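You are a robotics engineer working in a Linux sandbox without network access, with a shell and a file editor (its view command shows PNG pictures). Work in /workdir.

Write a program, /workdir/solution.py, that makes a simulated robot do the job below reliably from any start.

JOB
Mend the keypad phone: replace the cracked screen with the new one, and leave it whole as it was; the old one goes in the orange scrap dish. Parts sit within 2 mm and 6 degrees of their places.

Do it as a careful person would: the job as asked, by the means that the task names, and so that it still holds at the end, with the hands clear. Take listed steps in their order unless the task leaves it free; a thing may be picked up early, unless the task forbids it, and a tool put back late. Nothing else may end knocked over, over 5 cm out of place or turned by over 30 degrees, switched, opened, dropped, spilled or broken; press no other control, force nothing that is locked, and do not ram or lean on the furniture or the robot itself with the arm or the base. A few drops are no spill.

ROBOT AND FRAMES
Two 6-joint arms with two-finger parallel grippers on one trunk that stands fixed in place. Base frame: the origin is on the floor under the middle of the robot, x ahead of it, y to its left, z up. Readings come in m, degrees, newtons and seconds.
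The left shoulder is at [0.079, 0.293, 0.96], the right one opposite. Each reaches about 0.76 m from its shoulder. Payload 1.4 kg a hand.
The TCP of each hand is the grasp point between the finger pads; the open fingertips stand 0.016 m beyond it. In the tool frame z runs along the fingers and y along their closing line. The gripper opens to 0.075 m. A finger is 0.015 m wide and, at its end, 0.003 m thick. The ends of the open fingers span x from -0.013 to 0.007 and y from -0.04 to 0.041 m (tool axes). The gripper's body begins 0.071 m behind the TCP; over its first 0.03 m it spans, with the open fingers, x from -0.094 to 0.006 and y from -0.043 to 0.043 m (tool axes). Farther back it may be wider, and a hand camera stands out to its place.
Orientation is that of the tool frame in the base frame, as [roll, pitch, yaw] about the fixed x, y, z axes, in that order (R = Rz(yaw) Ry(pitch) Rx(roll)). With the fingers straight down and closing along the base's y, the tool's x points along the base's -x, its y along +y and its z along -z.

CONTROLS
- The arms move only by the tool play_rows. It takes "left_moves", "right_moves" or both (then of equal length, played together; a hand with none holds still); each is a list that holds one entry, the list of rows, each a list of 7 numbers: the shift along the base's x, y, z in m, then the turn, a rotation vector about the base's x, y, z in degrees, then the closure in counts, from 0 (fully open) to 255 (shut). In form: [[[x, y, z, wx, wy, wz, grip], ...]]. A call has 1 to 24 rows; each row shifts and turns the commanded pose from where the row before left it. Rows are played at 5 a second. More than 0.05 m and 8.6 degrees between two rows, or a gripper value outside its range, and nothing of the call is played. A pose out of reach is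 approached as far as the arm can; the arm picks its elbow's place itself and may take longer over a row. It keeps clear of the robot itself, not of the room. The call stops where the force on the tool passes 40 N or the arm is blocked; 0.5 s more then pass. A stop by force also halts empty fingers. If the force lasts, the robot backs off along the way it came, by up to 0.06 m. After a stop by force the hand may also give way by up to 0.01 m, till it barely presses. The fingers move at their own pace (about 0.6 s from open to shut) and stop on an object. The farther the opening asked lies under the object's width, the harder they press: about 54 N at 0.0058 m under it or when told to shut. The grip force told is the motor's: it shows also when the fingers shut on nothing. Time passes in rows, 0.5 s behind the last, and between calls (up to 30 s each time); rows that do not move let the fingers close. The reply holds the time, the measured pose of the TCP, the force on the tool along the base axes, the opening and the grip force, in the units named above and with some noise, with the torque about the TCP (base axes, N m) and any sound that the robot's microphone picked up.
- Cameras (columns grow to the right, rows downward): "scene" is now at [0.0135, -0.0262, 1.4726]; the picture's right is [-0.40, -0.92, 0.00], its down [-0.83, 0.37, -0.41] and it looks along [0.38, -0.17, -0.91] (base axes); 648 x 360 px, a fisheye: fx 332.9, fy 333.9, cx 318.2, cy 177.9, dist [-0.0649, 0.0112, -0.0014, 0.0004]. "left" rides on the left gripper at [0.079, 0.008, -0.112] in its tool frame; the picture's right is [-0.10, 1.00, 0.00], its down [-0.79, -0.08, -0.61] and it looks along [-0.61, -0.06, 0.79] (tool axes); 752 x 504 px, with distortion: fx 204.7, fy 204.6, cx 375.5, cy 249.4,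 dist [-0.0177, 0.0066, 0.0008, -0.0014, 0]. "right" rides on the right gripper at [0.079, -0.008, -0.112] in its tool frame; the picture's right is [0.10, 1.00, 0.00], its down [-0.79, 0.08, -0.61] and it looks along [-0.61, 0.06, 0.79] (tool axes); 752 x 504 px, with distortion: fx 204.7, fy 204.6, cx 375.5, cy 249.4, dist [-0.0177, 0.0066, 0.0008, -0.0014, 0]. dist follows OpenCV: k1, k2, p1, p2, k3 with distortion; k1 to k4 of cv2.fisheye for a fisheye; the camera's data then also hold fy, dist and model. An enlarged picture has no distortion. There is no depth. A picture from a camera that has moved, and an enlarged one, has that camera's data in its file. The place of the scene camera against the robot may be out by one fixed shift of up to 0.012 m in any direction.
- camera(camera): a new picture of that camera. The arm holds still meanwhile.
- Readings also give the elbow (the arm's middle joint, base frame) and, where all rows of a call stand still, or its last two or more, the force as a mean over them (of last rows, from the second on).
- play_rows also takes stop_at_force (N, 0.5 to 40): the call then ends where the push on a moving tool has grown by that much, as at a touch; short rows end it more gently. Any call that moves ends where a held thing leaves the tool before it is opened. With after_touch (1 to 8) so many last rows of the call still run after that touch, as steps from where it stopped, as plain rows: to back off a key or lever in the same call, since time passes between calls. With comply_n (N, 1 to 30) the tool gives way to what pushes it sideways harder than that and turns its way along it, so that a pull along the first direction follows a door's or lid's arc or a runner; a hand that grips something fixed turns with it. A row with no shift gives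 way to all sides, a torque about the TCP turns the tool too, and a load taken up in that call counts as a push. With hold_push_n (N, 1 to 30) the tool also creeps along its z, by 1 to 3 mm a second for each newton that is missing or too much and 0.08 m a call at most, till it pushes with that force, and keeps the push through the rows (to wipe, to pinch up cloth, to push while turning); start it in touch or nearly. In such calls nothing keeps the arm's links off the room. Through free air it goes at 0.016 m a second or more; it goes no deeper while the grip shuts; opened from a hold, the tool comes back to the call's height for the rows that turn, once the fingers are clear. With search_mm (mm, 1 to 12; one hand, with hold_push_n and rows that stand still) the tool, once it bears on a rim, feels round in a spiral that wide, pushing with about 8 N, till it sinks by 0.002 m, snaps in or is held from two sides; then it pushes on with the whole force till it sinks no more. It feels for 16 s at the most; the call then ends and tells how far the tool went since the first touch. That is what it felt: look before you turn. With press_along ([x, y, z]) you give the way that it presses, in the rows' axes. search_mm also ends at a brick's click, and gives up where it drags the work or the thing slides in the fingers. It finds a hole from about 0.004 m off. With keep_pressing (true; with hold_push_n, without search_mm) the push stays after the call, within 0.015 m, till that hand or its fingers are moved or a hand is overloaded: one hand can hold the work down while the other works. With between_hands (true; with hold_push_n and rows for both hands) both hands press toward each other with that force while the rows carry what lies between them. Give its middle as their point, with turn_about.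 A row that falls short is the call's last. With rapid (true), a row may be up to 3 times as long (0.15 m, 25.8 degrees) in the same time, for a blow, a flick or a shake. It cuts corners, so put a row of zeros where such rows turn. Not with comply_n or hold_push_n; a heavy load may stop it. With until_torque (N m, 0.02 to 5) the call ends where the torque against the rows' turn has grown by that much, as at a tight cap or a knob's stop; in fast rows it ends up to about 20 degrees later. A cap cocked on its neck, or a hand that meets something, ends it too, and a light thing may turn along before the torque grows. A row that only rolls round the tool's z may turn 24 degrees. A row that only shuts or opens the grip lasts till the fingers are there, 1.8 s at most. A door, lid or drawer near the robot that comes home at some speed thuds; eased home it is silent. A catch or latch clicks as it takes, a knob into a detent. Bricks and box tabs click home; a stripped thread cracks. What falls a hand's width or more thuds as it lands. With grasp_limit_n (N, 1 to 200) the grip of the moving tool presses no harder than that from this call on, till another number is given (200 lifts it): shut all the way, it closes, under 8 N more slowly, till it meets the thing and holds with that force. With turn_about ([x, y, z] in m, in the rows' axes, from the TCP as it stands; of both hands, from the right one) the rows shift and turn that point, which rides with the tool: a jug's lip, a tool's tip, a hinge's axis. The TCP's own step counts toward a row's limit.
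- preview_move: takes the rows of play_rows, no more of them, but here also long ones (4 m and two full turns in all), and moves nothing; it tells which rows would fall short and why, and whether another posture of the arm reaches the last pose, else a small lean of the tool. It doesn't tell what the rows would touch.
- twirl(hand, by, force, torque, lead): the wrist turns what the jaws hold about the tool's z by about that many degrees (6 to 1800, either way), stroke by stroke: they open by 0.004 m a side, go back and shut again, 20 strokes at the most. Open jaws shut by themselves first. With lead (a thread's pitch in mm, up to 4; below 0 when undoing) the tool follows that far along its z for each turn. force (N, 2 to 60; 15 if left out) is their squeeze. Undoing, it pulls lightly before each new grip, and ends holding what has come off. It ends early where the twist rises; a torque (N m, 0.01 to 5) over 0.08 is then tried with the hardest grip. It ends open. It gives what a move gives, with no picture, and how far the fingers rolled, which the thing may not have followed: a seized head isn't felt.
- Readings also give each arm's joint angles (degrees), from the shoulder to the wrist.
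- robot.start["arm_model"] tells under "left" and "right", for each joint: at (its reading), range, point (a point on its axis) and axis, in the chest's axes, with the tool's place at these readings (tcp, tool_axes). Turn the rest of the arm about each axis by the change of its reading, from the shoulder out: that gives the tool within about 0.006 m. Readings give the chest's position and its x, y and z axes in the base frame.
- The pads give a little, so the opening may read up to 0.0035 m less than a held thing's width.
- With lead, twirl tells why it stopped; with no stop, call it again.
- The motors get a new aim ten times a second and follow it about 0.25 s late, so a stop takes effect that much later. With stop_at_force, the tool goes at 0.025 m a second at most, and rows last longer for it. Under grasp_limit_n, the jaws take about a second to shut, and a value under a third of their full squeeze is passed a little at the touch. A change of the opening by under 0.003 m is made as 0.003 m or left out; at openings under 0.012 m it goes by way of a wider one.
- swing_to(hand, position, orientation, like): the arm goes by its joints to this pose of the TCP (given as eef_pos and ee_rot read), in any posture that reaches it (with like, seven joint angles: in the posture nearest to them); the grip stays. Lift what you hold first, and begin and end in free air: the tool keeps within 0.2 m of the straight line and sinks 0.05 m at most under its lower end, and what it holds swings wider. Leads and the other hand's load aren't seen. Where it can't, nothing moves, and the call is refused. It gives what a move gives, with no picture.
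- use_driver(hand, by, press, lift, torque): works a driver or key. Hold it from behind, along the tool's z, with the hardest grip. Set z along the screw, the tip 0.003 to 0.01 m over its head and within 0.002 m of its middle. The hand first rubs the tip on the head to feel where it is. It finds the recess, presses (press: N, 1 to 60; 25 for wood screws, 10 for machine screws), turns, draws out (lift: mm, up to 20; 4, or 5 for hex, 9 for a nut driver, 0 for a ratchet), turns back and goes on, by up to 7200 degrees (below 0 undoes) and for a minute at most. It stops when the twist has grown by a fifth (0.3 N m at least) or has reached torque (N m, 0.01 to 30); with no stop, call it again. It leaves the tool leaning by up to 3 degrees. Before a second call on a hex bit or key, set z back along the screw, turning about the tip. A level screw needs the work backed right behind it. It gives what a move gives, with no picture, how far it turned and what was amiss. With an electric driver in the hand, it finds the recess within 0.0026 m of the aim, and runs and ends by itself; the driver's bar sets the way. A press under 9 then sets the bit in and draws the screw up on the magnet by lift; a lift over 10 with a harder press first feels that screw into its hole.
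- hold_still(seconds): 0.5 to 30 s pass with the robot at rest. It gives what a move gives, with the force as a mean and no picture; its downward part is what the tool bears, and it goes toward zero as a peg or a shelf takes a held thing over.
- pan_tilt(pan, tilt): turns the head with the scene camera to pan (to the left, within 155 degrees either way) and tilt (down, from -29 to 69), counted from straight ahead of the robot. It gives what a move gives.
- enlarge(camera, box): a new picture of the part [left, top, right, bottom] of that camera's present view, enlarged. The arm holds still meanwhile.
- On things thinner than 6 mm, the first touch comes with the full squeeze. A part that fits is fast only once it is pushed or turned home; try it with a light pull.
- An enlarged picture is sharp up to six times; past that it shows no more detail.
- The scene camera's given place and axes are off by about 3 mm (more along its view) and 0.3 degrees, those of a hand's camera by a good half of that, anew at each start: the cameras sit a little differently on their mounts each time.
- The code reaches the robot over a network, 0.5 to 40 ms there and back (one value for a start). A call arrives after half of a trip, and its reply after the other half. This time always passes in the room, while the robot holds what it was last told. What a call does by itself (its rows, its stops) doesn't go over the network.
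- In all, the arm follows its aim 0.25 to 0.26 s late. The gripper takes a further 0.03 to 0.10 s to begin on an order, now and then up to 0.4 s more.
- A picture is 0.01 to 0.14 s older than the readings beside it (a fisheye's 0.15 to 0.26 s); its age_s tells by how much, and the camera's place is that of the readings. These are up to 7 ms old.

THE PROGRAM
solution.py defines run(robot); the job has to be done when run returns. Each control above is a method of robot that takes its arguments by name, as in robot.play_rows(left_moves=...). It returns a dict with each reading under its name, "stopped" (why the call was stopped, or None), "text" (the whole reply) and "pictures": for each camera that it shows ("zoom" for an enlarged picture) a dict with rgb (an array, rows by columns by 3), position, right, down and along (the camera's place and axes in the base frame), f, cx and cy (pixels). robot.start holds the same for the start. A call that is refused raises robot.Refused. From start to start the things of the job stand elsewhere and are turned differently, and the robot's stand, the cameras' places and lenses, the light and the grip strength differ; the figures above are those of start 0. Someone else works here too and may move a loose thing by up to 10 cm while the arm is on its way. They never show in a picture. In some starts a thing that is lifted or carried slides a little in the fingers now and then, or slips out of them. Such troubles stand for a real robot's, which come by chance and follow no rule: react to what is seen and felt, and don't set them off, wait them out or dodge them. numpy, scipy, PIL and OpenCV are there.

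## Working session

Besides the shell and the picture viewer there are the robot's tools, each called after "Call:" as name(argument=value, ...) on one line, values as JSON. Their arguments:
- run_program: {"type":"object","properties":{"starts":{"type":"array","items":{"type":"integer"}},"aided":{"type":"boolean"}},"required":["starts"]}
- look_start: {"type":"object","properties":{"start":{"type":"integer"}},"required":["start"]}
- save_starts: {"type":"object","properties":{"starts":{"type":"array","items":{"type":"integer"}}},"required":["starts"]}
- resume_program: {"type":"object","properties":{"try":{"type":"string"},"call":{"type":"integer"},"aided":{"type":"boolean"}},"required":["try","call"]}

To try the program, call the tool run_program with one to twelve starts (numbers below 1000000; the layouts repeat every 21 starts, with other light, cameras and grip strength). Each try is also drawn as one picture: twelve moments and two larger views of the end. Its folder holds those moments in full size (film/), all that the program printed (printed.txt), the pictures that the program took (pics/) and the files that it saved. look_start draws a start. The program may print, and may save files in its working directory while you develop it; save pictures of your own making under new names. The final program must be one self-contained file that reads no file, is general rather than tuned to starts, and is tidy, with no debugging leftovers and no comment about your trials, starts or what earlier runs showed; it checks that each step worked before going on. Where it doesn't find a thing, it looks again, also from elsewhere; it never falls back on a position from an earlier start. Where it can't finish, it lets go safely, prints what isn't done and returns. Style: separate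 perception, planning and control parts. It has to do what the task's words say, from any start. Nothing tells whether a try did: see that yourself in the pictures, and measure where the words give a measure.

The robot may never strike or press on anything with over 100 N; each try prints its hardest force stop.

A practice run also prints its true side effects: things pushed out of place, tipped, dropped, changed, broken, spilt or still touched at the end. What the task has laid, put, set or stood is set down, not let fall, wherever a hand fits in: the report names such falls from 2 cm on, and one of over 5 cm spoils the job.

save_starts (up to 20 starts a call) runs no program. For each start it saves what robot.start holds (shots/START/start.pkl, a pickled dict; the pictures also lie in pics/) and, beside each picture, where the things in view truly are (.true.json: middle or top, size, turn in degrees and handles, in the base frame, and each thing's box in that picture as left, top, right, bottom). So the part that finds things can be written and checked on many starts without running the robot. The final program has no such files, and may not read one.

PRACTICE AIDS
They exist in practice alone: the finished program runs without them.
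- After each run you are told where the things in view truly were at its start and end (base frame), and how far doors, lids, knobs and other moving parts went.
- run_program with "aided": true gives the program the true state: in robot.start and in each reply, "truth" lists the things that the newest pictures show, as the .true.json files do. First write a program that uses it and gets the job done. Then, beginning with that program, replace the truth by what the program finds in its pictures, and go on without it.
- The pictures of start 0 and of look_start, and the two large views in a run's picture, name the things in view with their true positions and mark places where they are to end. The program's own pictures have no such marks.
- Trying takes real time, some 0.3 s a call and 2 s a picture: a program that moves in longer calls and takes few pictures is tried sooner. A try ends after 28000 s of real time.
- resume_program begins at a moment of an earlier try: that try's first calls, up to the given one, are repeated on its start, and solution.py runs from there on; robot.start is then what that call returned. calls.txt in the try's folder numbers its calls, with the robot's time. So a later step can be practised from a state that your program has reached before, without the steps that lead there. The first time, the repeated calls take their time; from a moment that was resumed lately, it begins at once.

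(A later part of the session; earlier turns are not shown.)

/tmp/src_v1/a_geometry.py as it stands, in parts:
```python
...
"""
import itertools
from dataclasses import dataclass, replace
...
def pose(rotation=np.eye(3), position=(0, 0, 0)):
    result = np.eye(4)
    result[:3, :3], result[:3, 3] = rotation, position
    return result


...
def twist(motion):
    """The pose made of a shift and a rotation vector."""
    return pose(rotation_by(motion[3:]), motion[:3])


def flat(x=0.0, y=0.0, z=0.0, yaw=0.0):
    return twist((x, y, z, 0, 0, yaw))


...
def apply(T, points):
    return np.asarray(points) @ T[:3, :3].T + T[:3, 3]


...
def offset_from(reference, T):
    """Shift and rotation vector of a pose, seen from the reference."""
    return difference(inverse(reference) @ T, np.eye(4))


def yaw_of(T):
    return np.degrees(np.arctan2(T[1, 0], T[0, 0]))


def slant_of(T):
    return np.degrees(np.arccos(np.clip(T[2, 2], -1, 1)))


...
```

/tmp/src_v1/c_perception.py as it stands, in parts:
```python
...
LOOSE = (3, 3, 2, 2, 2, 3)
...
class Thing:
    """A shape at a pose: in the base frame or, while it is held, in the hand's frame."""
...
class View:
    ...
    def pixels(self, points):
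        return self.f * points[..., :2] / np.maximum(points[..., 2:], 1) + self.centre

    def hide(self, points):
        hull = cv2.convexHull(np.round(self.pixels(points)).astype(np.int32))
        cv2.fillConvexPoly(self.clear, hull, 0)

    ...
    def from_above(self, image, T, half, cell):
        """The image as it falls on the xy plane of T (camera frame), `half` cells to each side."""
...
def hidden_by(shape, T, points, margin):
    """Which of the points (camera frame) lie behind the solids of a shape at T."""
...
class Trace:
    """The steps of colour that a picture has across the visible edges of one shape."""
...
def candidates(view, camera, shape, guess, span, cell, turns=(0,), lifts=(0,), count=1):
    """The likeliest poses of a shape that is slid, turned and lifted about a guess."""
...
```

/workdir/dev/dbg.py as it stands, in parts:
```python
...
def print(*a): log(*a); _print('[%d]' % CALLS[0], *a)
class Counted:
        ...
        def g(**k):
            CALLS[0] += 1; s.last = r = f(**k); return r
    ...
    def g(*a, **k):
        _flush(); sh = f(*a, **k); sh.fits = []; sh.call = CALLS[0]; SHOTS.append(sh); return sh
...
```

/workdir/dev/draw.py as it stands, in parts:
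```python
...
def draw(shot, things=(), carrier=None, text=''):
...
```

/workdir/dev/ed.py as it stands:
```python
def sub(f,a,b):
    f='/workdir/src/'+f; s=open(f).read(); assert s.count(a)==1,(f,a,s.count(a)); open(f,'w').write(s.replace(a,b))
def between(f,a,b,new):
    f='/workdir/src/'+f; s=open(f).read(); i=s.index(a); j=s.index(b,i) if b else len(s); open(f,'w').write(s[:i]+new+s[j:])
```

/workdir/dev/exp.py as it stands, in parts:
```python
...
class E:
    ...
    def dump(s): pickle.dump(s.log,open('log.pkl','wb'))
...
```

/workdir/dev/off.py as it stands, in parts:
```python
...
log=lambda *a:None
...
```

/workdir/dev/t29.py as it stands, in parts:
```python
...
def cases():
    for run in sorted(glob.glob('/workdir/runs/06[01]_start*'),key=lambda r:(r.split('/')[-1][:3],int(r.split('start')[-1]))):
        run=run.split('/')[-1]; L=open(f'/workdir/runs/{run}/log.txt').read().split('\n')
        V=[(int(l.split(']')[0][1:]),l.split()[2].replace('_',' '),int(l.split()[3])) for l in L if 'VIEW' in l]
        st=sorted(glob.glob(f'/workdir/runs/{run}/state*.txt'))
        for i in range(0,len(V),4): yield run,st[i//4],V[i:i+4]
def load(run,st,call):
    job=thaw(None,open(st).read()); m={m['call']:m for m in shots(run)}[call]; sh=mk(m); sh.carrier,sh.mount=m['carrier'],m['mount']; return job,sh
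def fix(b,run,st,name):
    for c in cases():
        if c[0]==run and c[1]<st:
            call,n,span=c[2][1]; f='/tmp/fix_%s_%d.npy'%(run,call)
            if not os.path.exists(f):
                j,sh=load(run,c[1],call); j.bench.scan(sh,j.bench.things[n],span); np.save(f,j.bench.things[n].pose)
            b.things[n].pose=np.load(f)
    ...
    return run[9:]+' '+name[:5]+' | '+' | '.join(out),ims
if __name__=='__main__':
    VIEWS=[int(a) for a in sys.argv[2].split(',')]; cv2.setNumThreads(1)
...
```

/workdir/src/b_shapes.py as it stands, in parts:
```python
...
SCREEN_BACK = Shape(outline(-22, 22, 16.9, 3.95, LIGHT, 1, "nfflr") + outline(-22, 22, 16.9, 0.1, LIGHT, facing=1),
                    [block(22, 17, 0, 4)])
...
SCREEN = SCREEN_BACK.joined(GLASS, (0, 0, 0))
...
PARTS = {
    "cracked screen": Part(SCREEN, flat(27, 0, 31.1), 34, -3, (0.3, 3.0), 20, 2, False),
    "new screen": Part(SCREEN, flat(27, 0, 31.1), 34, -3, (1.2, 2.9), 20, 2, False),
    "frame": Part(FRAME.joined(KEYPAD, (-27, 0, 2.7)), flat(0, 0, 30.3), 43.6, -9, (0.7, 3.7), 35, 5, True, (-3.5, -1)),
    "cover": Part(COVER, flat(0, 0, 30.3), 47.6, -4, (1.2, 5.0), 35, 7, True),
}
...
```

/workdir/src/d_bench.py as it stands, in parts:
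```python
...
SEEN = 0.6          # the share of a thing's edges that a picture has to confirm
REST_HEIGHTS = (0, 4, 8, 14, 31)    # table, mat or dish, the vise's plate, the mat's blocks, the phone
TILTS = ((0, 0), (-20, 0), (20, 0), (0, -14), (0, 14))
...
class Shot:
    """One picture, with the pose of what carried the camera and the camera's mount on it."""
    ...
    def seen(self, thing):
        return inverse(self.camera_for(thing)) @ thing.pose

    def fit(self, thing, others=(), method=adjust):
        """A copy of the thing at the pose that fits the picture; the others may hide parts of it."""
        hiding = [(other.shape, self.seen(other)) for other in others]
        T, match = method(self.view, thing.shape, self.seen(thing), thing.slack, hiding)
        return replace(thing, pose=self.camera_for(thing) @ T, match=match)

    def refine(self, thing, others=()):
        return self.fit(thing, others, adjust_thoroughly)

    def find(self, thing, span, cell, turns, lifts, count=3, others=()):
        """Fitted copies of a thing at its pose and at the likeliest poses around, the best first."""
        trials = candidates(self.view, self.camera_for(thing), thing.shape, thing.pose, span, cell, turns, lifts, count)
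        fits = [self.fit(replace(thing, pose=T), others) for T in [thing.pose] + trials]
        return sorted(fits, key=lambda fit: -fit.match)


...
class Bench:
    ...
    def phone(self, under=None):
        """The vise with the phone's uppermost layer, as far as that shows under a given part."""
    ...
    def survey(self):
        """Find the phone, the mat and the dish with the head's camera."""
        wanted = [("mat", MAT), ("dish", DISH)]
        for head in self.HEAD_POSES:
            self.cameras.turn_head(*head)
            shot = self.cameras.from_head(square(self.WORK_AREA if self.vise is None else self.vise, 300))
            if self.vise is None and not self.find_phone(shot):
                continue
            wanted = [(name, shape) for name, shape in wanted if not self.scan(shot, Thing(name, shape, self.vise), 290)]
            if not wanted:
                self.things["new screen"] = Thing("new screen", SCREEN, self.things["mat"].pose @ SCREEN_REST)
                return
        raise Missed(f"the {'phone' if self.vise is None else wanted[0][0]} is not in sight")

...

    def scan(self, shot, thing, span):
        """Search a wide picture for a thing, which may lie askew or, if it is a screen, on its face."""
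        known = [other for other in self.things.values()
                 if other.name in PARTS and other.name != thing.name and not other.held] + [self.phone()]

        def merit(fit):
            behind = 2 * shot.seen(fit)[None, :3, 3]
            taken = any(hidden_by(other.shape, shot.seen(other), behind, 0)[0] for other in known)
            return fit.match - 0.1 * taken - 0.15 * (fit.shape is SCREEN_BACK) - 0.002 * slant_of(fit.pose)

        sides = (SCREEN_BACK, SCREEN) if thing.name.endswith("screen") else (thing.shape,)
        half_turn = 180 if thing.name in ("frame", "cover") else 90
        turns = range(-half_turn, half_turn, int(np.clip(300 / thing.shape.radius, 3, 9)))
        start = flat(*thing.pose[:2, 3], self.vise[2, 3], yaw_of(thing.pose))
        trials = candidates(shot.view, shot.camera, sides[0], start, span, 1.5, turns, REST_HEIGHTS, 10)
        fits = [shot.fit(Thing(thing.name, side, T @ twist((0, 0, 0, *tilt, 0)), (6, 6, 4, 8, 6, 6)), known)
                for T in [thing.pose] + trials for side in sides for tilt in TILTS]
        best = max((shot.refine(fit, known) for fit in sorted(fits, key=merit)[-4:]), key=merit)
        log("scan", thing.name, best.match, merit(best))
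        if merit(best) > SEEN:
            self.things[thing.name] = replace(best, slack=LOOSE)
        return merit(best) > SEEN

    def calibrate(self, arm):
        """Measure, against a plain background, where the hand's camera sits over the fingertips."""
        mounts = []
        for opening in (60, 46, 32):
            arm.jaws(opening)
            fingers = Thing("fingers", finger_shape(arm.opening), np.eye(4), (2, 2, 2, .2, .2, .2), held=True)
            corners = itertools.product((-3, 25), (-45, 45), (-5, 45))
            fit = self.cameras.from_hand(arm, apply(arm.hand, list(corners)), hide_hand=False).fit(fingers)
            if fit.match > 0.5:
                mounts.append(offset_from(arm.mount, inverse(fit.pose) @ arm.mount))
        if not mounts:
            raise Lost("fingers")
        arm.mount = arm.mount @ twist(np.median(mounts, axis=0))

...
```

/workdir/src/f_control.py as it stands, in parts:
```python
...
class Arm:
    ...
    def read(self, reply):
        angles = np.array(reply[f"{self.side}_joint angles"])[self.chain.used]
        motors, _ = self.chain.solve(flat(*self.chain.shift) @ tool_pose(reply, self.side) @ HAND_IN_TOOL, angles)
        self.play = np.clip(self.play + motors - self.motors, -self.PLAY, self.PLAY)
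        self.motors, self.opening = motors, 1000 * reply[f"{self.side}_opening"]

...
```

```bash
cd /workdir; cat > dev/t30.py <<'E'
__name__='x'; exec(open('/workdir/dev/t29.py').read()); __name__='__main__'
TRUE={0:((16,-66,0),(30,54,0)),1:((15,-43,0),(15,63,1)),2:((-5,-58,1),(34,78,0)),3:((-3,-82,0),(30,51,0)),4:((26,-53,0),(33,33,0)),5:((-8,-64,0),(14,78,0)),6:((-8,-159,0),(14,79,0)),7:((-3,-48,1),(14,42,0)),8:((-10,-58,1),(15,41,1)),9:((-59,-1,0),(32,60,0)),10:((3,-2,0),(17,43,0)),11:((-6,0,0),(26,58,1))}
def two(c):
    run,st,V=c; k=int(run[9:]); res=[]
    for vi,(call,name,span) in enumerate(V[:3]):
        job,sh=load(run,st,call); b=job.bench; new=name[0]=='n'
        if new: b.things['cracked screen'].pose=b.vise@flat(*TRUE[k][0][:2],31 if k>8 else 5)
        tr=TRUE[k][new]; thing=b.things[name]
        known=[o for o in b.things.values() if o.name in PARTS and o.name!=name and not o.held]+[b.phone()]
        start=flat(*thing.pose[:2,3],b.vise[2,3],yaw_of(thing.pose))
        for side in (SCREEN,SCREEN_BACK):
            trials=candidates(sh.view,sh.camera,side,start,span,1.5,range(-90,90,9),REST_HEIGHTS,14)
            for rank,T in enumerate(trials):
                fits=[sh.fit(Thing(name,side,T@twist((0,0,0,*t,0)),(6,6,4,10,8,6))) for t in TILTS]
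                f=max(fits,key=lambda f:f.match-0.002*slant_of(f.pose)); f=sh.refine(f); g=sh.fit(f,known)
                o=offset_from(b.vise,f.pose); good=np.hypot(*(o[:2]-tr[:2]))<12
                inside=sh.view.from_above(sh.view.lab,sh.seen(f)@flat(z=4),7,2.0).reshape(-1,3)
                t=Trace(sh.view,side,sh.seen(f),[],3)
                if len(t.points):
                    near=np.abs(t.places)<1.5; stg=(t.strength*near).max(axis=1)
                else: stg=np.zeros(1)
                behind=2*sh.seen(f)[None,:3,3]; taken=[o.name[:2] for o in known if hidden_by(o.shape,sh.seen(o),behind,0)[0]]
                res.append(dict(k=k,new=new,view=vi,back=side is SCREEN_BACK,rank=rank,good=good,isback=tr[2],m=f.match,mo=g.match,chroma=np.hypot(inside[:,1],inside[:,2]).mean(),L=np.median(inside[:,0]),sd=inside[:,0].std(),stg=np.mean(stg/(stg+5)),taken=taken,o=o))
    return res
cv2.setNumThreads(1)
with Pool(2) as p: R=sum(p.map(two,list(cases())),[])
pickle.dump(R,open('/tmp/R.pkl','wb'))
E
time OMP_NUM_THREADS=1 python3 dev/t30.py; cat > /tmp/b.py <<'E'
import pickle,numpy as np,itertools
R=pickle.load(open('/tmp/R.pkl','rb'))
f=lambda r:'%s r%d m%.2f/%.2f c%2.0f L%2.0f s%.2f %s'%('B' if r['back'] else 'F',r['rank'],r['m'],r['mo'],r['chroma'],r['L'],r['stg'],''.join(r['taken']))
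for k,new in itertools.product(range(12),(0,1)):
    out=[]
    for v in (0,1):
        S=[r for r in R if (r['k'],r['new'],r['view'])==(k,new,v)]
        G=[r for r in S if r['good'] and r['back']==r['isback']]; B=[r for r in S if not r['good']]
        out+=[(f(max(G,key=lambda r:r['m'])) if G else '-').ljust(36),f(max(B,key=lambda r:r['m']-0.1*r['back'])).ljust(36)]
    print(k,new,'|'.join(out))
E
python3 /tmp/b.py
```

```text
0 0 F r9 m0.91/0.91 c 3 L41 s0.78       |F r3 m0.91/0.93 c 4 L26 s0.74 ne    |F r0 m0.94/0.95 c 3 L29 s0.80       |F r3 m0.91/0.81 c 4 L24 s0.74 ne    
0 1 F r1 m0.91/0.91 c 4 L35 s0.77       |B r7 m0.88/0.47 c 1 L91 s0.62 fr    |F r3 m0.94/0.94 c 3 L27 s0.78       |F r0 m0.94/0.94 c 3 L29 s0.80 cr    
1 0 F r0 m0.79/0.90 c 2 L30 s0.63       |B r11 m0.86/0.81 c32 L38 s0.41 ph   |F r0 m0.85/0.85 c 4 L30 s0.68       |F r11 m0.72/0.72 c41 L49 s0.44 ph   
1 1 B r6 m0.88/0.86 c 9 L78 s0.78       |F r1 m0.78/0.73 c 2 L29 s0.60 cr    |B r0 m0.87/0.87 c 6 L97 s0.83       |F r2 m0.88/0.80 c 4 L31 s0.69 cr    
2 0 B r3 m0.91/0.89 c 5 L90 s0.80       |B r5 m0.79/0.75 c 7 L87 s0.45       |B r4 m0.93/0.89 c 8 L99 s0.80       |B r13 m0.75/0.71 c26 L31 s0.41 co   
2 1 F r2 m0.93/0.93 c 4 L25 s0.82       |F r7 m0.74/0.62 c 2 L79 s0.47 fr    |F r1 m0.95/0.95 c 4 L27 s0.82       |B r0 m0.93/0.92 c 8 L99 s0.80 cr    
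3 0 F r7 m0.91/0.92 c 5 L33 s0.70       |B r1 m0.80/0.00 c41 L44 s0.51 ph    |-                                   |B r8 m0.79/0.00 c47 L55 s0.53 ph    
3 1 F r0 m0.86/0.86 c 2 L26 s0.72       |B r1 m0.78/0.00 c45 L52 s0.46 ph    |F r4 m0.84/0.83 c 2 L29 s0.69       |F r1 m0.82/0.81 c 2 L28 s0.69       
4 0 F r6 m0.80/0.80 c 4 L48 s0.63       |F r1 m0.60/0.00 c35 L50 s0.29 ph    |F r1 m0.93/0.94 c 3 L48 s0.76       |F r2 m0.79/0.79 c 3 L49 s0.65       
4 1 F r0 m0.67/0.58 c 8 L28 s0.46 ph    |F r7 m0.68/0.65 c 4 L43 s0.54 cr    |F r6 m0.56/0.90 c 8 L25 s0.41       |F r0 m0.91/0.91 c 3 L47 s0.77 cr    
5 0 F r12 m0.96/0.96 c 5 L34 s0.81      |B r1 m0.85/0.95 c16 L60 s0.59 ph    |F r0 m0.95/0.95 c 3 L33 s0.79       |F r10 m0.83/0.82 c 3 L33 s0.67      
5 1 F r0 m0.92/0.92 c 4 L23 s0.81       |F r1 m0.88/0.71 c 5 L40 s0.75 cr    |F r1 m0.94/0.94 c 4 L22 s0.80       |F r3 m0.95/0.75 c 3 L33 s0.78 cr    
6 0 F r0 m0.94/0.94 c 4 L61 s0.76       |F r7 m0.62/0.55 c 3 L61 s0.47       |F r0 m0.90/0.90 c 3 L30 s0.76       |F r13 m0.58/0.51 c 4 L35 s0.45      
6 1 F r0 m0.94/0.94 c 2 L23 s0.81       |B r2 m0.91/0.00 c 6 L86 s0.70 fr    |F r4 m0.89/0.89 c 5 L17 s0.79       |B r1 m0.80/0.79 c 4 L80 s0.61 fr    
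7 0 B r6 m0.87/0.86 c 8 L99 s0.70       |F r4 m0.66/0.66 c 1 L27 s0.51 ne    |B r10 m0.91/0.91 c 8 L97 s0.79      |F r2 m0.91/0.69 c 2 L21 s0.72 ne    
7 1 F r9 m0.86/0.85 c 1 L31 s0.71       |F r3 m0.74/0.75 c 3 L92 s0.47 fr    |F r8 m0.75/0.90 c 4 L21 s0.59       |B r0 m0.91/0.81 c 8 L97 s0.79 cr    
8 0 B r0 m0.93/0.93 c10 L98 s0.84       |B r2 m0.80/0.00 c32 L44 s0.47 ph    |B r0 m0.93/0.93 c11 L96 s0.81       |F r7 m0.65/0.65 c18 L45 s0.43 ph    
8 1 B r13 m0.82/0.88 c13 L92 s0.73      |F r9 m0.85/0.82 c 7 L88 s0.61 fr    |-                                   |B r8 m0.93/0.92 c11 L97 s0.81 cr    
9 0 F r7 m0.61/0.53 c 4 L47 s0.49 ph    |F r3 m0.74/0.71 c 4 L21 s0.66 ne    |F r4 m0.87/0.86 c 3 L38 s0.71 ph    |F r1 m0.89/0.66 c 4 L25 s0.73 ne    
9 1 F r0 m0.92/0.92 c 3 L23 s0.81       |F r7 m0.93/0.93 c 2 L31 s0.82 crph  |F r0 m0.94/0.94 c 3 L25 s0.82       |F r5 m0.87/0.83 c 3 L35 s0.71 crph  
10 0 -                                   |F r2 m0.91/0.84 c 1 L35 s0.75 ne    |F r2 m0.95/0.95 c 3 L29 s0.78 ph    |F r1 m0.94/0.79 c 3 L27 s0.77 ne    
10 1 F r1 m0.84/0.84 c 2 L21 s0.66       |F r0 m0.80/0.00 c 3 L43 s0.69 crph  |F r3 m0.93/0.93 c 2 L22 s0.73       |F r1 m0.95/0.95 c 3 L29 s0.78 crph  
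11 0 -                                   |F r10 m0.77/0.76 c 6 L23 s0.63 ne   |F r0 m0.95/0.95 c 3 L32 s0.77 ph    |F r7 m0.95/0.94 c 3 L28 s0.75 ne    
11 1 B r0 m0.90/0.90 c21 L82 s0.76       |F r11 m0.79/0.00 c 8 L40 s0.63 crph |B r0 m0.93/0.93 c 2 L99 s0.82       |F r2 m0.95/0.94 c 3 L32 s0.77 crph  
real	3m5.097s
user	6m4.712s
sys	0m0.399s
```

```bash
cd /workdir; python3 - <<'E'
exec(open('/workdir/dev/ed.py').read())
between('d_bench.py','''    def scan(self''','''    def calibrate(''','''    def find_on_table(self, shot, name, shape):
        guess = Thing(name, shape, self.vise, (9, 9, 2, 1, 1, 9))
        fits = shot.find(guess, 290, 1.5, range(-90, 90, int(300 / shape.radius)), (0,), 6)
        best = max((shot.refine(fit) for fit in fits[:4]), key=lambda fit: fit.match)
        if best.match > SEEN:
            self.things[name] = replace(best, slack=LOOSE)
        return best.match > SEEN

    def scan(self, shot, name, span):
        """Search a wide picture for a part, which may lie askew or, if it is a screen, on its face."""
        def merit(fit):
            return fit.match - 0.15 * (fit.shape is SCREEN_BACK) - 0.002 * slant_of(fit.pose)

        last, shape = self.things[name].pose, PARTS[name].shape
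        known = [other for other in self.things.values()
                 if other.name in PARTS and other.name not in (name, *self.seated) and not other.held]
        bold = shot.bold(DULL[shape is SCREEN], known)
        start, half_turn = flat(*last[:2, 3], self.vise[2, 3], yaw_of(last)), 90 if shape is SCREEN else 180
        turns = range(-half_turn, half_turn, 9 if shape is SCREEN else 5)
        fits = [bold.fit(Thing(name, side, T @ twist((0, 0, 0, *tilt, 0)), (6, 6, 4, 10, 8, 6)))
                for side in ((SCREEN, SCREEN_BACK) if shape is SCREEN else (shape,))
                for T in [last] + candidates(bold.view, bold.camera, side, start, span, 1.5, turns, REST_HEIGHTS, 12)
                for tilt in TILTS]
        best = max((bold.refine(fit) for fit in sorted(fits, key=merit)[-6:]), key=merit)
        log("scan", name, best.match, merit(best))
        return replace(best, slack=LOOSE, match=merit(best))

''')
sub('d_bench.py','self.scan(shot, Thing(name, shape, self.vise), 290)]','self.find_on_table(shot, name, shape)]')
sub('d_bench.py','''    def fit(self, thing, others=(), method=adjust):''','''    def bold(self, dullness, known):
        """A copy of the shot in which only strong edges show, and the known things are left out."""
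        view = copy.copy(self.view)
        view.lab, view.clear = view.lab / dullness, view.clear.copy()
        for thing in known:
            view.hide(apply(self.seen(thing), thing.shape.corners))
        return Shot(view, self.carrier, self.mount)

    def fit(self, thing, others=(), method=adjust):''')
sub('d_bench.py','TILTS = ','DULL = [3, 6]\nTILTS = ')
sub('a_geometry.py','import itertools','import copy\nimport itertools')
s=open('/workdir/dev/t29.py').read()
a=s.index('def fix('); 
s=s[:a]+'''TRUE={0:((16,-66,0),(30,54,0)),1:((15,-43,0),(15,63,1)),2:((-5,-58,1),(34,78,0)),3:((-3,-82,0),(30,51,0)),4:((26,-53,0),(33,33,0)),5:((-8,-64,0),(14,78,0)),6:((-8,-159,0),(14,79,0)),7:((-3,-48,1),(14,42,0)),8:((-10,-58,1),(15,41,1)),9:((-59,-1,0),(32,60,0)),10:((3,-2,0),(17,43,0)),11:((-6,0,0),(26,58,1))}
def one(c):
    run,st,V=c; out=[]; ims=[]; k=int(run[9:])
    for call,name,span in [V[k] for k in VIEWS]:
        job,sh=load(run,st,call); b=job.bench; t=time.process_time(); new=name[0]=='n'
        if new:
            f='/tmp/fix_%s.npy'%run
            if not os.path.exists(f):
                c0=[c for c in cases() if c[0]==run][0]; j,s2=load(run,c0[1],c0[2][1][0]); np.save(f,j.bench.scan(s2,'cracked screen',150).pose)
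            b.things['cracked screen'].pose=np.load(f)
        th=b.scan(sh,name,span); o=offset_from(b.vise,th.pose); tag=''
        if run[:3]=='060': tr=TRUE[k][new]; tag='ok ' if np.hypot(*(o[:2]-tr[:2]))<12 and tr[2]==(th.shape is SCREEN_BACK) else 'BAD'
        out.append(('%s %.2f %s %s'%(tag,th.match,'B' if th.shape is SCREEN_BACK else 'F',' '.join('%d'%x for x in o.round()))).ljust(36))
        im=draw(sh,[th])
        x,y=np.clip(sh.view.pixels(sh.seen(th)[None,:3,3])[0],(150,120),np.array(im.shape[1::-1])-(150,120)).astype(int)
        crop=im[y-120:y+120,x-150:x+150].copy(); cv2.putText(crop,'%s %s %.2f %s'%(run[9:],name[:3],th.match,'B' if th.shape is SCREEN_BACK else ''),(3,16),0,.6,(0,255,0),2); ims.append(crop)
    return run[9:].rjust(2)+' '+name[:3]+'|'+'|'.join(out),ims
'''+s[s.index("if __name__=="):]
open('/workdir/dev/t29.py','w').write(s)
E
rm -f /tmp/fix_*; time OMP_NUM_THREADS=1 python3 dev/t29.py 060 0,1,2
```

```text
 0 cra|ok  0.83 F 14 -65 4 -1 0 -9         |ok  0.89 F 12 -66 6 0 1 -9          |ok  0.88 F 16 -66 0 1 0 -9          
 0 new|ok  0.86 F 29 56 14 11 0 -11        |ok  0.90 F 29 55 13 12 1 -11        |ok  0.88 F 38 56 1 13 -1 -11        
 1 cra|BAD 0.45 B -61 -11 31 -12 -11 -89   |BAD 0.79 F -126 -52 8 1 0 0         |ok  0.81 F 18 -42 -2 23 -1 -3       
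 1 new|ok  0.71 B 13 63 2 4 -2 -9          |BAD 0.80 F 19 -41 -1 24 -1 -3       |BAD 0.80 F 15 -43 4 22 0 -3         
 2 cra|ok  0.66 B 4 -66 0 -12 -4 -8        |ok  0.71 B -7 -58 8 -13 0 -2        |BAD 0.78 F -53 -102 9 1 0 -89       
 2 new|ok  0.93 F 35 77 5 0 0 0            |ok  0.95 F 30 78 7 0 1 0            |ok  0.94 F 32 75 4 0 0 0            
 3 cra|BAD 0.89 F -108 -74 13 5 0 0        |BAD 0.52 F -65 -19 14 -1 2 -90      |BAD 0.46 F -71 -24 33 17 -17 -89    
 3 new|ok  0.83 F 30 51 6 -16 -1 1         |BAD 0.80 F -113 -74 14 7 0 0        |ok  0.79 F 32 51 0 -16 -1 1         
 4 cra|ok  0.71 F 25 -54 6 14 -1 2         |ok  0.85 F 30 -52 0 15 -1 2         |ok  0.86 F 29 -57 0 15 -1 2         
 4 new|BAD 0.73 F 28 -53 6 7 6 -5          |BAD 0.75 F -79 -78 4 4 9 1          |BAD 0.86 F 5 -61 32 15 3 2          
 5 cra|ok  0.96 F -7 -66 3 -1 0 -11        |ok  0.95 F -12 -63 7 0 0 -11        |ok  0.92 F -13 -67 3 0 0 -10        
 5 new|ok  0.92 F 14 77 6 1 0 -2           |ok  0.94 F 12 78 3 0 0 -3           |ok  0.90 F 7 72 5 -1 0 -3           
 6 cra|ok  0.94 F -9 -159 23 0 0 -31       |ok  0.88 F -5 -159 15 1 -1 -31      |ok  0.86 F -11 -159 29 0 1 -31      
 6 new|ok  0.94 F 13 80 16 1 0 -5          |ok  0.88 F 18 82 8 1 -1 -5          |ok  0.87 F 6 74 29 -1 1 -5          
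 7 cra|BAD 0.85 F -134 -35 31 2 0 1        |BAD 0.83 F -1 85 30 1 2 -13         |BAD 0.78 F -1 83 29 2 3 -12         
 7 new|BAD 0.84 F 16 149 31 -2 -2 -14      |BAD 0.84 F 46 159 3 2 -1 78         |BAD 0.73 B -5 -49 7 18 0 0          
 8 cra|ok  0.77 B -7 -62 8 -1 -2 -5        |ok  0.77 B -10 -58 8 0 -1 -5        |ok  0.72 B -10 -62 13 0 -1 -6       
 8 new|BAD 0.80 F -7 -61 4 0 -2 -5         |BAD 0.67 B 55 167 4 2 -1 81         |BAD 0.73 F -6 -61 6 3 2 -6          
 9 cra|BAD 0.61 F -79 0 31 -13 3 -1        |BAD 0.84 F 29 106 30 -6 -13 -5      |BAD 0.83 F 45 106 14 3 7 1          
 9 new|ok  0.92 F 30 59 6 0 0 -1           |ok  0.94 F 28 59 7 0 0 0            |ok  0.94 F 33 57 0 0 -1 0           
10 cra|BAD 0.84 F 13 81 13 -1 -1 -9        |ok  0.93 F 3 -2 33 0 -3 -8          |ok  0.92 F 2 0 32 2 -3 -7           
10 new|ok  0.81 F 16 43 12 -5 0 2          |BAD 0.61 F 26 145 31 2 0 82         |BAD 0.61 B 21 150 31 -1 -1 -9       
11 cra|BAD 0.57 F 6 93 29 8 -7 -82         |ok  0.89 F -5 0 32 0 -3 -1          |ok  0.88 F -5 1 32 1 -3 0           
11 new|ok  0.75 B 25 59 4 1 -1 0           |ok  0.77 B 24 58 3 0 1 0            |ok  0.76 B 27 59 -1 1 0 0           
real	1m50.868s
user	3m31.238s
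sys	0m0.276s
```

```bash
cd /workdir; ls; ls src dev; wc -l src/*.py; cat src/a_geometry.py src/b_shapes.py
```

```text
__pycache__
dev
log.txt
pics
runs
shots
solution.py
src
start0
dev:
ba.py
ba2.py
ba3.py
ba4.py
base.py
build.sh
dbg.py
draw.py
drop.py
drop2.py
drops.py
drops2.py
ds.py
dv.py
e1.py
e10.py
e11.py
e12.py
e13.py
e14.py
e15.py
e2.py
e3.py
e4.py
e5.py
e6.py
e7.py
e8.py
e9.py
ed.py
exp.py
kin.py
mk.sh
mont.py
off.py
old
ortho.py
raw.py
raw2.py
res.sh
st.py
sum.sh
t1.py
t10.py
t11.py
t12.py
t13.py
t14.py
t15.py
t16.py
t17.py
t18.py
t19.py
t2.py
t20.py
t21.py
t22.py
t23.py
t24.py
t25.py
t26.py
t27.py
t28.py
t29.py
t3.py
t30.py
t4.py
t5.py
t6.py
t7.py
t8.py
t9.py
tr.py
vis.py

src:
a_geometry.py
b_shapes.py
c_perception.py
d_bench.py
e_planning.py
f_control.py
g_skills.py
h_job.py
   88 src/a_geometry.py
  132 src/b_shapes.py
  205 src/c_perception.py
  304 src/d_bench.py
   93 src/e_planning.py
  236 src/f_control.py
  251 src/g_skills.py
  150 src/h_job.py
 1459 total
"""Replace the cracked screen of a keypad phone that is clamped in a vise.

The cover and the screen frame (with the keypad in it) come off, the cracked screen goes into the
orange dish, the new one into the pocket, and frame and cover are pressed back on. Every step is
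steered and checked by fitting edge models of the parts to the camera's pictures.

Lengths are in mm, angles in degrees and forces in N. A pose is a 4 x 4 matrix.
"""
import copy
import itertools
from dataclasses import dataclass, replace

import cv2
import numpy as np
from scipy.spatial.transform import Rotation

# ======================================================================================
# Geometry
# ======================================================================================


def pose(rotation=np.eye(3), position=(0, 0, 0)):
    result = np.eye(4)
    result[:3, :3], result[:3, 3] = rotation, position
    return result


def rotation_by(vector):
    return cv2.Rodrigues(np.radians(np.asarray(vector, float)))[0]


def twist(motion):
    """The pose made of a shift and a rotation vector."""
    return pose(rotation_by(motion[3:]), motion[:3])


def flat(x=0.0, y=0.0, z=0.0, yaw=0.0):
    return twist((x, y, z, 0, 0, yaw))


def inverse(T):
    return pose(T[:3, :3].T, -T[:3, :3].T @ T[:3, 3])


def apply(T, points):
    return np.asarray(points) @ T[:3, :3].T + T[:3, 3]


def difference(goal, now):
    """The shift and the rotation vector, in the common frame, that lead from one pose to another."""
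    turn = Rotation.from_matrix(goal[:3, :3] @ now[:3, :3].T).as_rotvec(degrees=True)
    return np.r_[goal[:3, 3] - now[:3, 3], turn]


def moved(T, motion):
    """The pose after a shift and a turn about its own origin, both in the common frame."""
    return pose(rotation_by(motion[3:]) @ T[:3, :3], T[:3, 3] + motion[:3])


def raised(T, height):
    return flat(z=height) @ T


def offset_from(reference, T):
    """Shift and rotation vector of a pose, seen from the reference."""
    return difference(inverse(reference) @ T, np.eye(4))


def yaw_of(T):
    return np.degrees(np.arctan2(T[1, 0], T[0, 0]))


def slant_of(T):
    return np.degrees(np.arccos(np.clip(T[2, 2], -1, 1)))


def levelled(T):
    return flat(*T[:3, 3], yaw_of(T))


def unit(vectors):
    return vectors / np.maximum(np.linalg.norm(vectors, axis=-1, keepdims=True), 1e-9)


def within(motion, tolerance):
    return bool(np.all(np.abs(motion) <= tolerance))


# ======================================================================================
# Shapes of the things: the origin is the middle of the underside, x points to the screen's end
# ======================================================================================

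# The way the Lab colour changes from the outside of an edge to its inside.
ANY = np.zeros(3)
LIGHT, RED, YELLOW, LIME, GREEN, GOLD, ORANGE = unit(np.array(
    [(1, 0, 0), (0, 1, 0.3), (0.3, 0, 1), (0.6, -0.7, 0.4), (0.5, -1, 0.4), (0.5, 0.7, 0.7), (0.4, 0.4, 1)]))
GREY = np.array([0.5, -2, -0.8])    # a faint change, so it counts double


class Shape:
    """Straight edges and the boxes that hide what is behind them.

    An edge has a start, an end, its inward direction, a colour hint and a facing: it shows only
    where its wall faces the camera (1), only where it does not (-1), or in either case (0).
    """

    def __init__(self, edges, solids=()):
        self.edges = np.array(edges, float)
        self.start, self.end, self.inward, self.hint = np.split(self.edges[:, :12], 4, axis=1)
        self.facing = self.edges[:, 12]
        self.solids = np.array(solids, float).reshape(-1, 3, 2)
        self.radius = np.abs(np.r_[self.start, self.end][:, :2]).max()
        self.corners = np.array([point for box in self.solids for point in itertools.product(*box)])

    def joined(self, other, shift):
        """This shape with another one set on it."""
        edges = other.edges + np.r_[shift, shift, np.zeros(7)]
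        return Shape(np.r_[self.edges, edges], np.r_[self.solids, other.solids + np.reshape(shift, (3, 1))])


def outline(near, far, half_width, z, hint, trim=1.0, sides="nflr", y=0.0, facing=0):
    """The edges of a level rectangle: near, far, left and right."""
    left, right = y + half_width, y - half_width
    edges = {"n": [near, right + trim, z, near, left - trim, z, 1, 0, 0],
             "f": [far, right + trim, z, far, left - trim, z, -1, 0, 0],
             "l": [near + trim, left, z, far - trim, left, z, 0, -1, 0],
             "r": [near + trim, right, z, far - trim, right, z, 0, 1, 0]}
    return [np.r_[edges[side], hint, facing] for side in sides]


def discs(xs, ys, z, radius, hint):
    edges = []
    for x, y, angle in itertools.product(xs, ys, np.radians(range(0, 360, 45))):
        out = np.array([np.cos(angle), np.sin(angle), 0])
        middle, along = (x, y, z) + radius * out, np.cross((0, 0, 0.3), out)
        edges.append(np.r_[middle - along, middle + along, -out, hint, 0])
    return edges


def block(half_length, half_width, bottom, top):
    return -half_length, half_length, -half_width, half_width, bottom, top


def finger_shape(opening):
    """The outlines of both fingers in the hand's frame."""
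    lines = [((1, 0.08, 0), (7, 0.08, 0), (0, 0, 1)),
             ((13.82, 0.08, 2.7), (30.32, 0.08, 24.7), (-1, 0, 0)),
             ((-0.59, 3.47, 3.7), (-0.59, 6.29, 19.7), (0, -1, 0)),
             ((-0.94, 7.46, 27.7), (-0.94, 14.51, 44.7), (0, -1, 0)),
             ((-0.51, 0.3, 0.7), (-0.51, 1.5, 0.7), (1, 0, 1))]
    gap = np.array([0, opening / 2, 0])
    return Shape([np.r_[(start + gap) * side, (end + gap) * side, inward * side, -LIGHT, 0]
                  for start, end, inward in lines for side in np.array([(1, 1, 1), (1, -1, 1)])])


def hand_hulls(opening):
    """Convex pieces that cover the fingers and the gripper's body, in the hand's frame."""
    sections = [(-1, 13, 4.5), (22, 30, 8), (50, 53, 18.5), (85, 65, 45)]
    fingers = [[(x, side * (opening / 2 + y), z) for z, front, thick in pair
                for x in (-2, front) for y in (-1, thick)]
               for side in (1, -1) for pair in zip(sections, sections[1:])]
    return fingers + [list(itertools.product((-3, 100), (-46, 46), (84, 100)))]


VISE = Shape(outline(-75.4, 0, 39.7, 7, LIGHT, 2, "n") + outline(0, 75.5, 39.7, 7, ANY, 2, "f")
             + outline(-75.5, 75.5, 39.83, 6.7, GREY, 2, "lr", 0.09) + discs((-65.85, 65.85), (-30, 30), 8.35, 3.2, ANY)
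             + [edge for y in (-30, 30) for edge in outline(-66.2, -65.6, 2.7, 8.95, -LIGHT, 1, "nf", y)]
             + [edge for y in (-10.5, 10.5) for edge in outline(-69.8, 0, 5.5, 8.8, -LIGHT, 1, "n", y)]
             + outline(-70, -56, 15.75, 22, -LIGHT, 1, "lr")
             + outline(-68, 0, 13.9, 22.75, YELLOW, 1, "n") + outline(-68, -56, 13.95, 27.5, YELLOW, 1, "lr")
             + outline(-68, -56.45, 13.9, 28, LIME, 1, "f") + outline(56, 68.1, 13.9, 27.75, YELLOW, 1, "flr")
             + outline(-55.9, 0, 23.8, 23.15, RED, 4, "n"),
             [block(75.7, 39.6, 0, 7.2), block(70, 16, 0, 22), block(68, 13.8, 22, 27.6),
              block(55.6, 23.4, 22.4, 30.3), (-76, -70, -4, 4, 11, 19)])
BOARD = Shape(outline(-51.5, 2.56, 19.1, 31.1, -RED, 1, "nlr") + outline(-51.5, 2.56, 19.1, 31.4, GREEN, 1, "f")
              + discs(-44.05 + 9 * np.arange(5), (-10.95, 0, 10.95), 31.1, 2.56, GOLD)
              + outline(2.6, 51.7, 19.6, 30.7, -RED, 1, "flr") + outline(4.6, 49.4, 17.45, 31.1, GREEN, 1, "flr"),
              [(2.5, 4.6, -19.6, 19.6, 31.1, 33)])
SCREEN_BACK = Shape(outline(-22, 22, 16.9, 3.95, LIGHT, 1, "nfflr") + outline(-22, 22, 16.9, 0.1, LIGHT, facing=1),
                    [block(22, 17, 0, 4)])
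GLASS = Shape(outline(-20.5, 0, 15.4, 4.2, -LIGHT, 1, "nlr") + outline(0, 20.5, 15.4, 4.2, ANY, 1, "lr"))
SCREEN = SCREEN_BACK.joined(GLASS, (0, 0, 0))
FRAME = Shape(outline(-54.1, 53.9, 21.7, 6.2, ANY) + outline(-54.1, 53.9, 21.8, 0.2, ANY)
              + outline(7, 46.9, 14.95, 6.2, -LIGHT) + outline(-51.7, -2.4, 19.75, 6.2, -LIGHT, 1, "lr"),
              [block(53.9, 21.8, 0, 6.2)])
KEYPAD = Shape(outline(-21, 21, 16, 6.75, LIGHT, 2, "lr"), [block(21, 16, 2, 6.75)])
COVER = Shape(outline(-56.25, 56, 23.9, 8.27, ANY, 4) + outline(50.45, 52.1, 5.9, 8.27, -RED, 0.3, "nf")
              + outline(6.25, 47.4, 15.43, 8.27, -RED, 1, "nlr") + outline(6.25, 47.4, 15.43, 8.27, -LIGHT, 1, "f")
              + outline(-48.8, -4.9, 16.7, 8.27, -RED, 1, "nlr"),
              [block(56, 23.8, 0, 8.3)])
MAT = Shape(outline(-95, 95, 65, 3, LIGHT, 3), [block(95, 65, 0, 3)])
DISH = Shape(outline(-45, 45, 37.5, 19.7, ORANGE, 7, facing=-1) + outline(-43.2, 43.2, 35.7, 0.5, ORANGE, 7, facing=1),
             [block(43.5, 36, 0, 20)])


@dataclass(frozen=True)
class Part:
    """A part of the phone: where it sits, and how it is gripped and put back."""
    shape: Shape
    seat: np.ndarray    # its place in the vise's frame
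    width: float
    heel: float         # where along it the fingertips' heels go
    bite: tuple         # the least and the most that they may stay above its underside
    squeeze: float
    entry: float        # the height over its seat from which it may touch the phone
    snaps: bool         # whether it has to be pressed home
    draw: tuple = (0, 0)    # the force that holds it against its guides meanwhile


PARTS = {
    "cracked screen": Part(SCREEN, flat(27, 0, 31.1), 34, -3, (0.3, 3.0), 20, 2, False),
    "new screen": Part(SCREEN, flat(27, 0, 31.1), 34, -3, (1.2, 2.9), 20, 2, False),
    "frame": Part(FRAME.joined(KEYPAD, (-27, 0, 2.7)), flat(0, 0, 30.3), 43.6, -9, (0.7, 3.7), 35, 5, True, (-3.5, -1)),
    "cover": Part(COVER, flat(0, 0, 30.3), 47.6, -4, (1.2, 5.0), 35, 7, True),
}
SCREEN_CORNER = flat(-22, -17)      # near, right and below
FRAME_REST, SCREEN_REST = flat(30, 31, 13), flat(58, -34, 14)     # the mat's blocks
DISH_FLOOR = flat(z=4)
```

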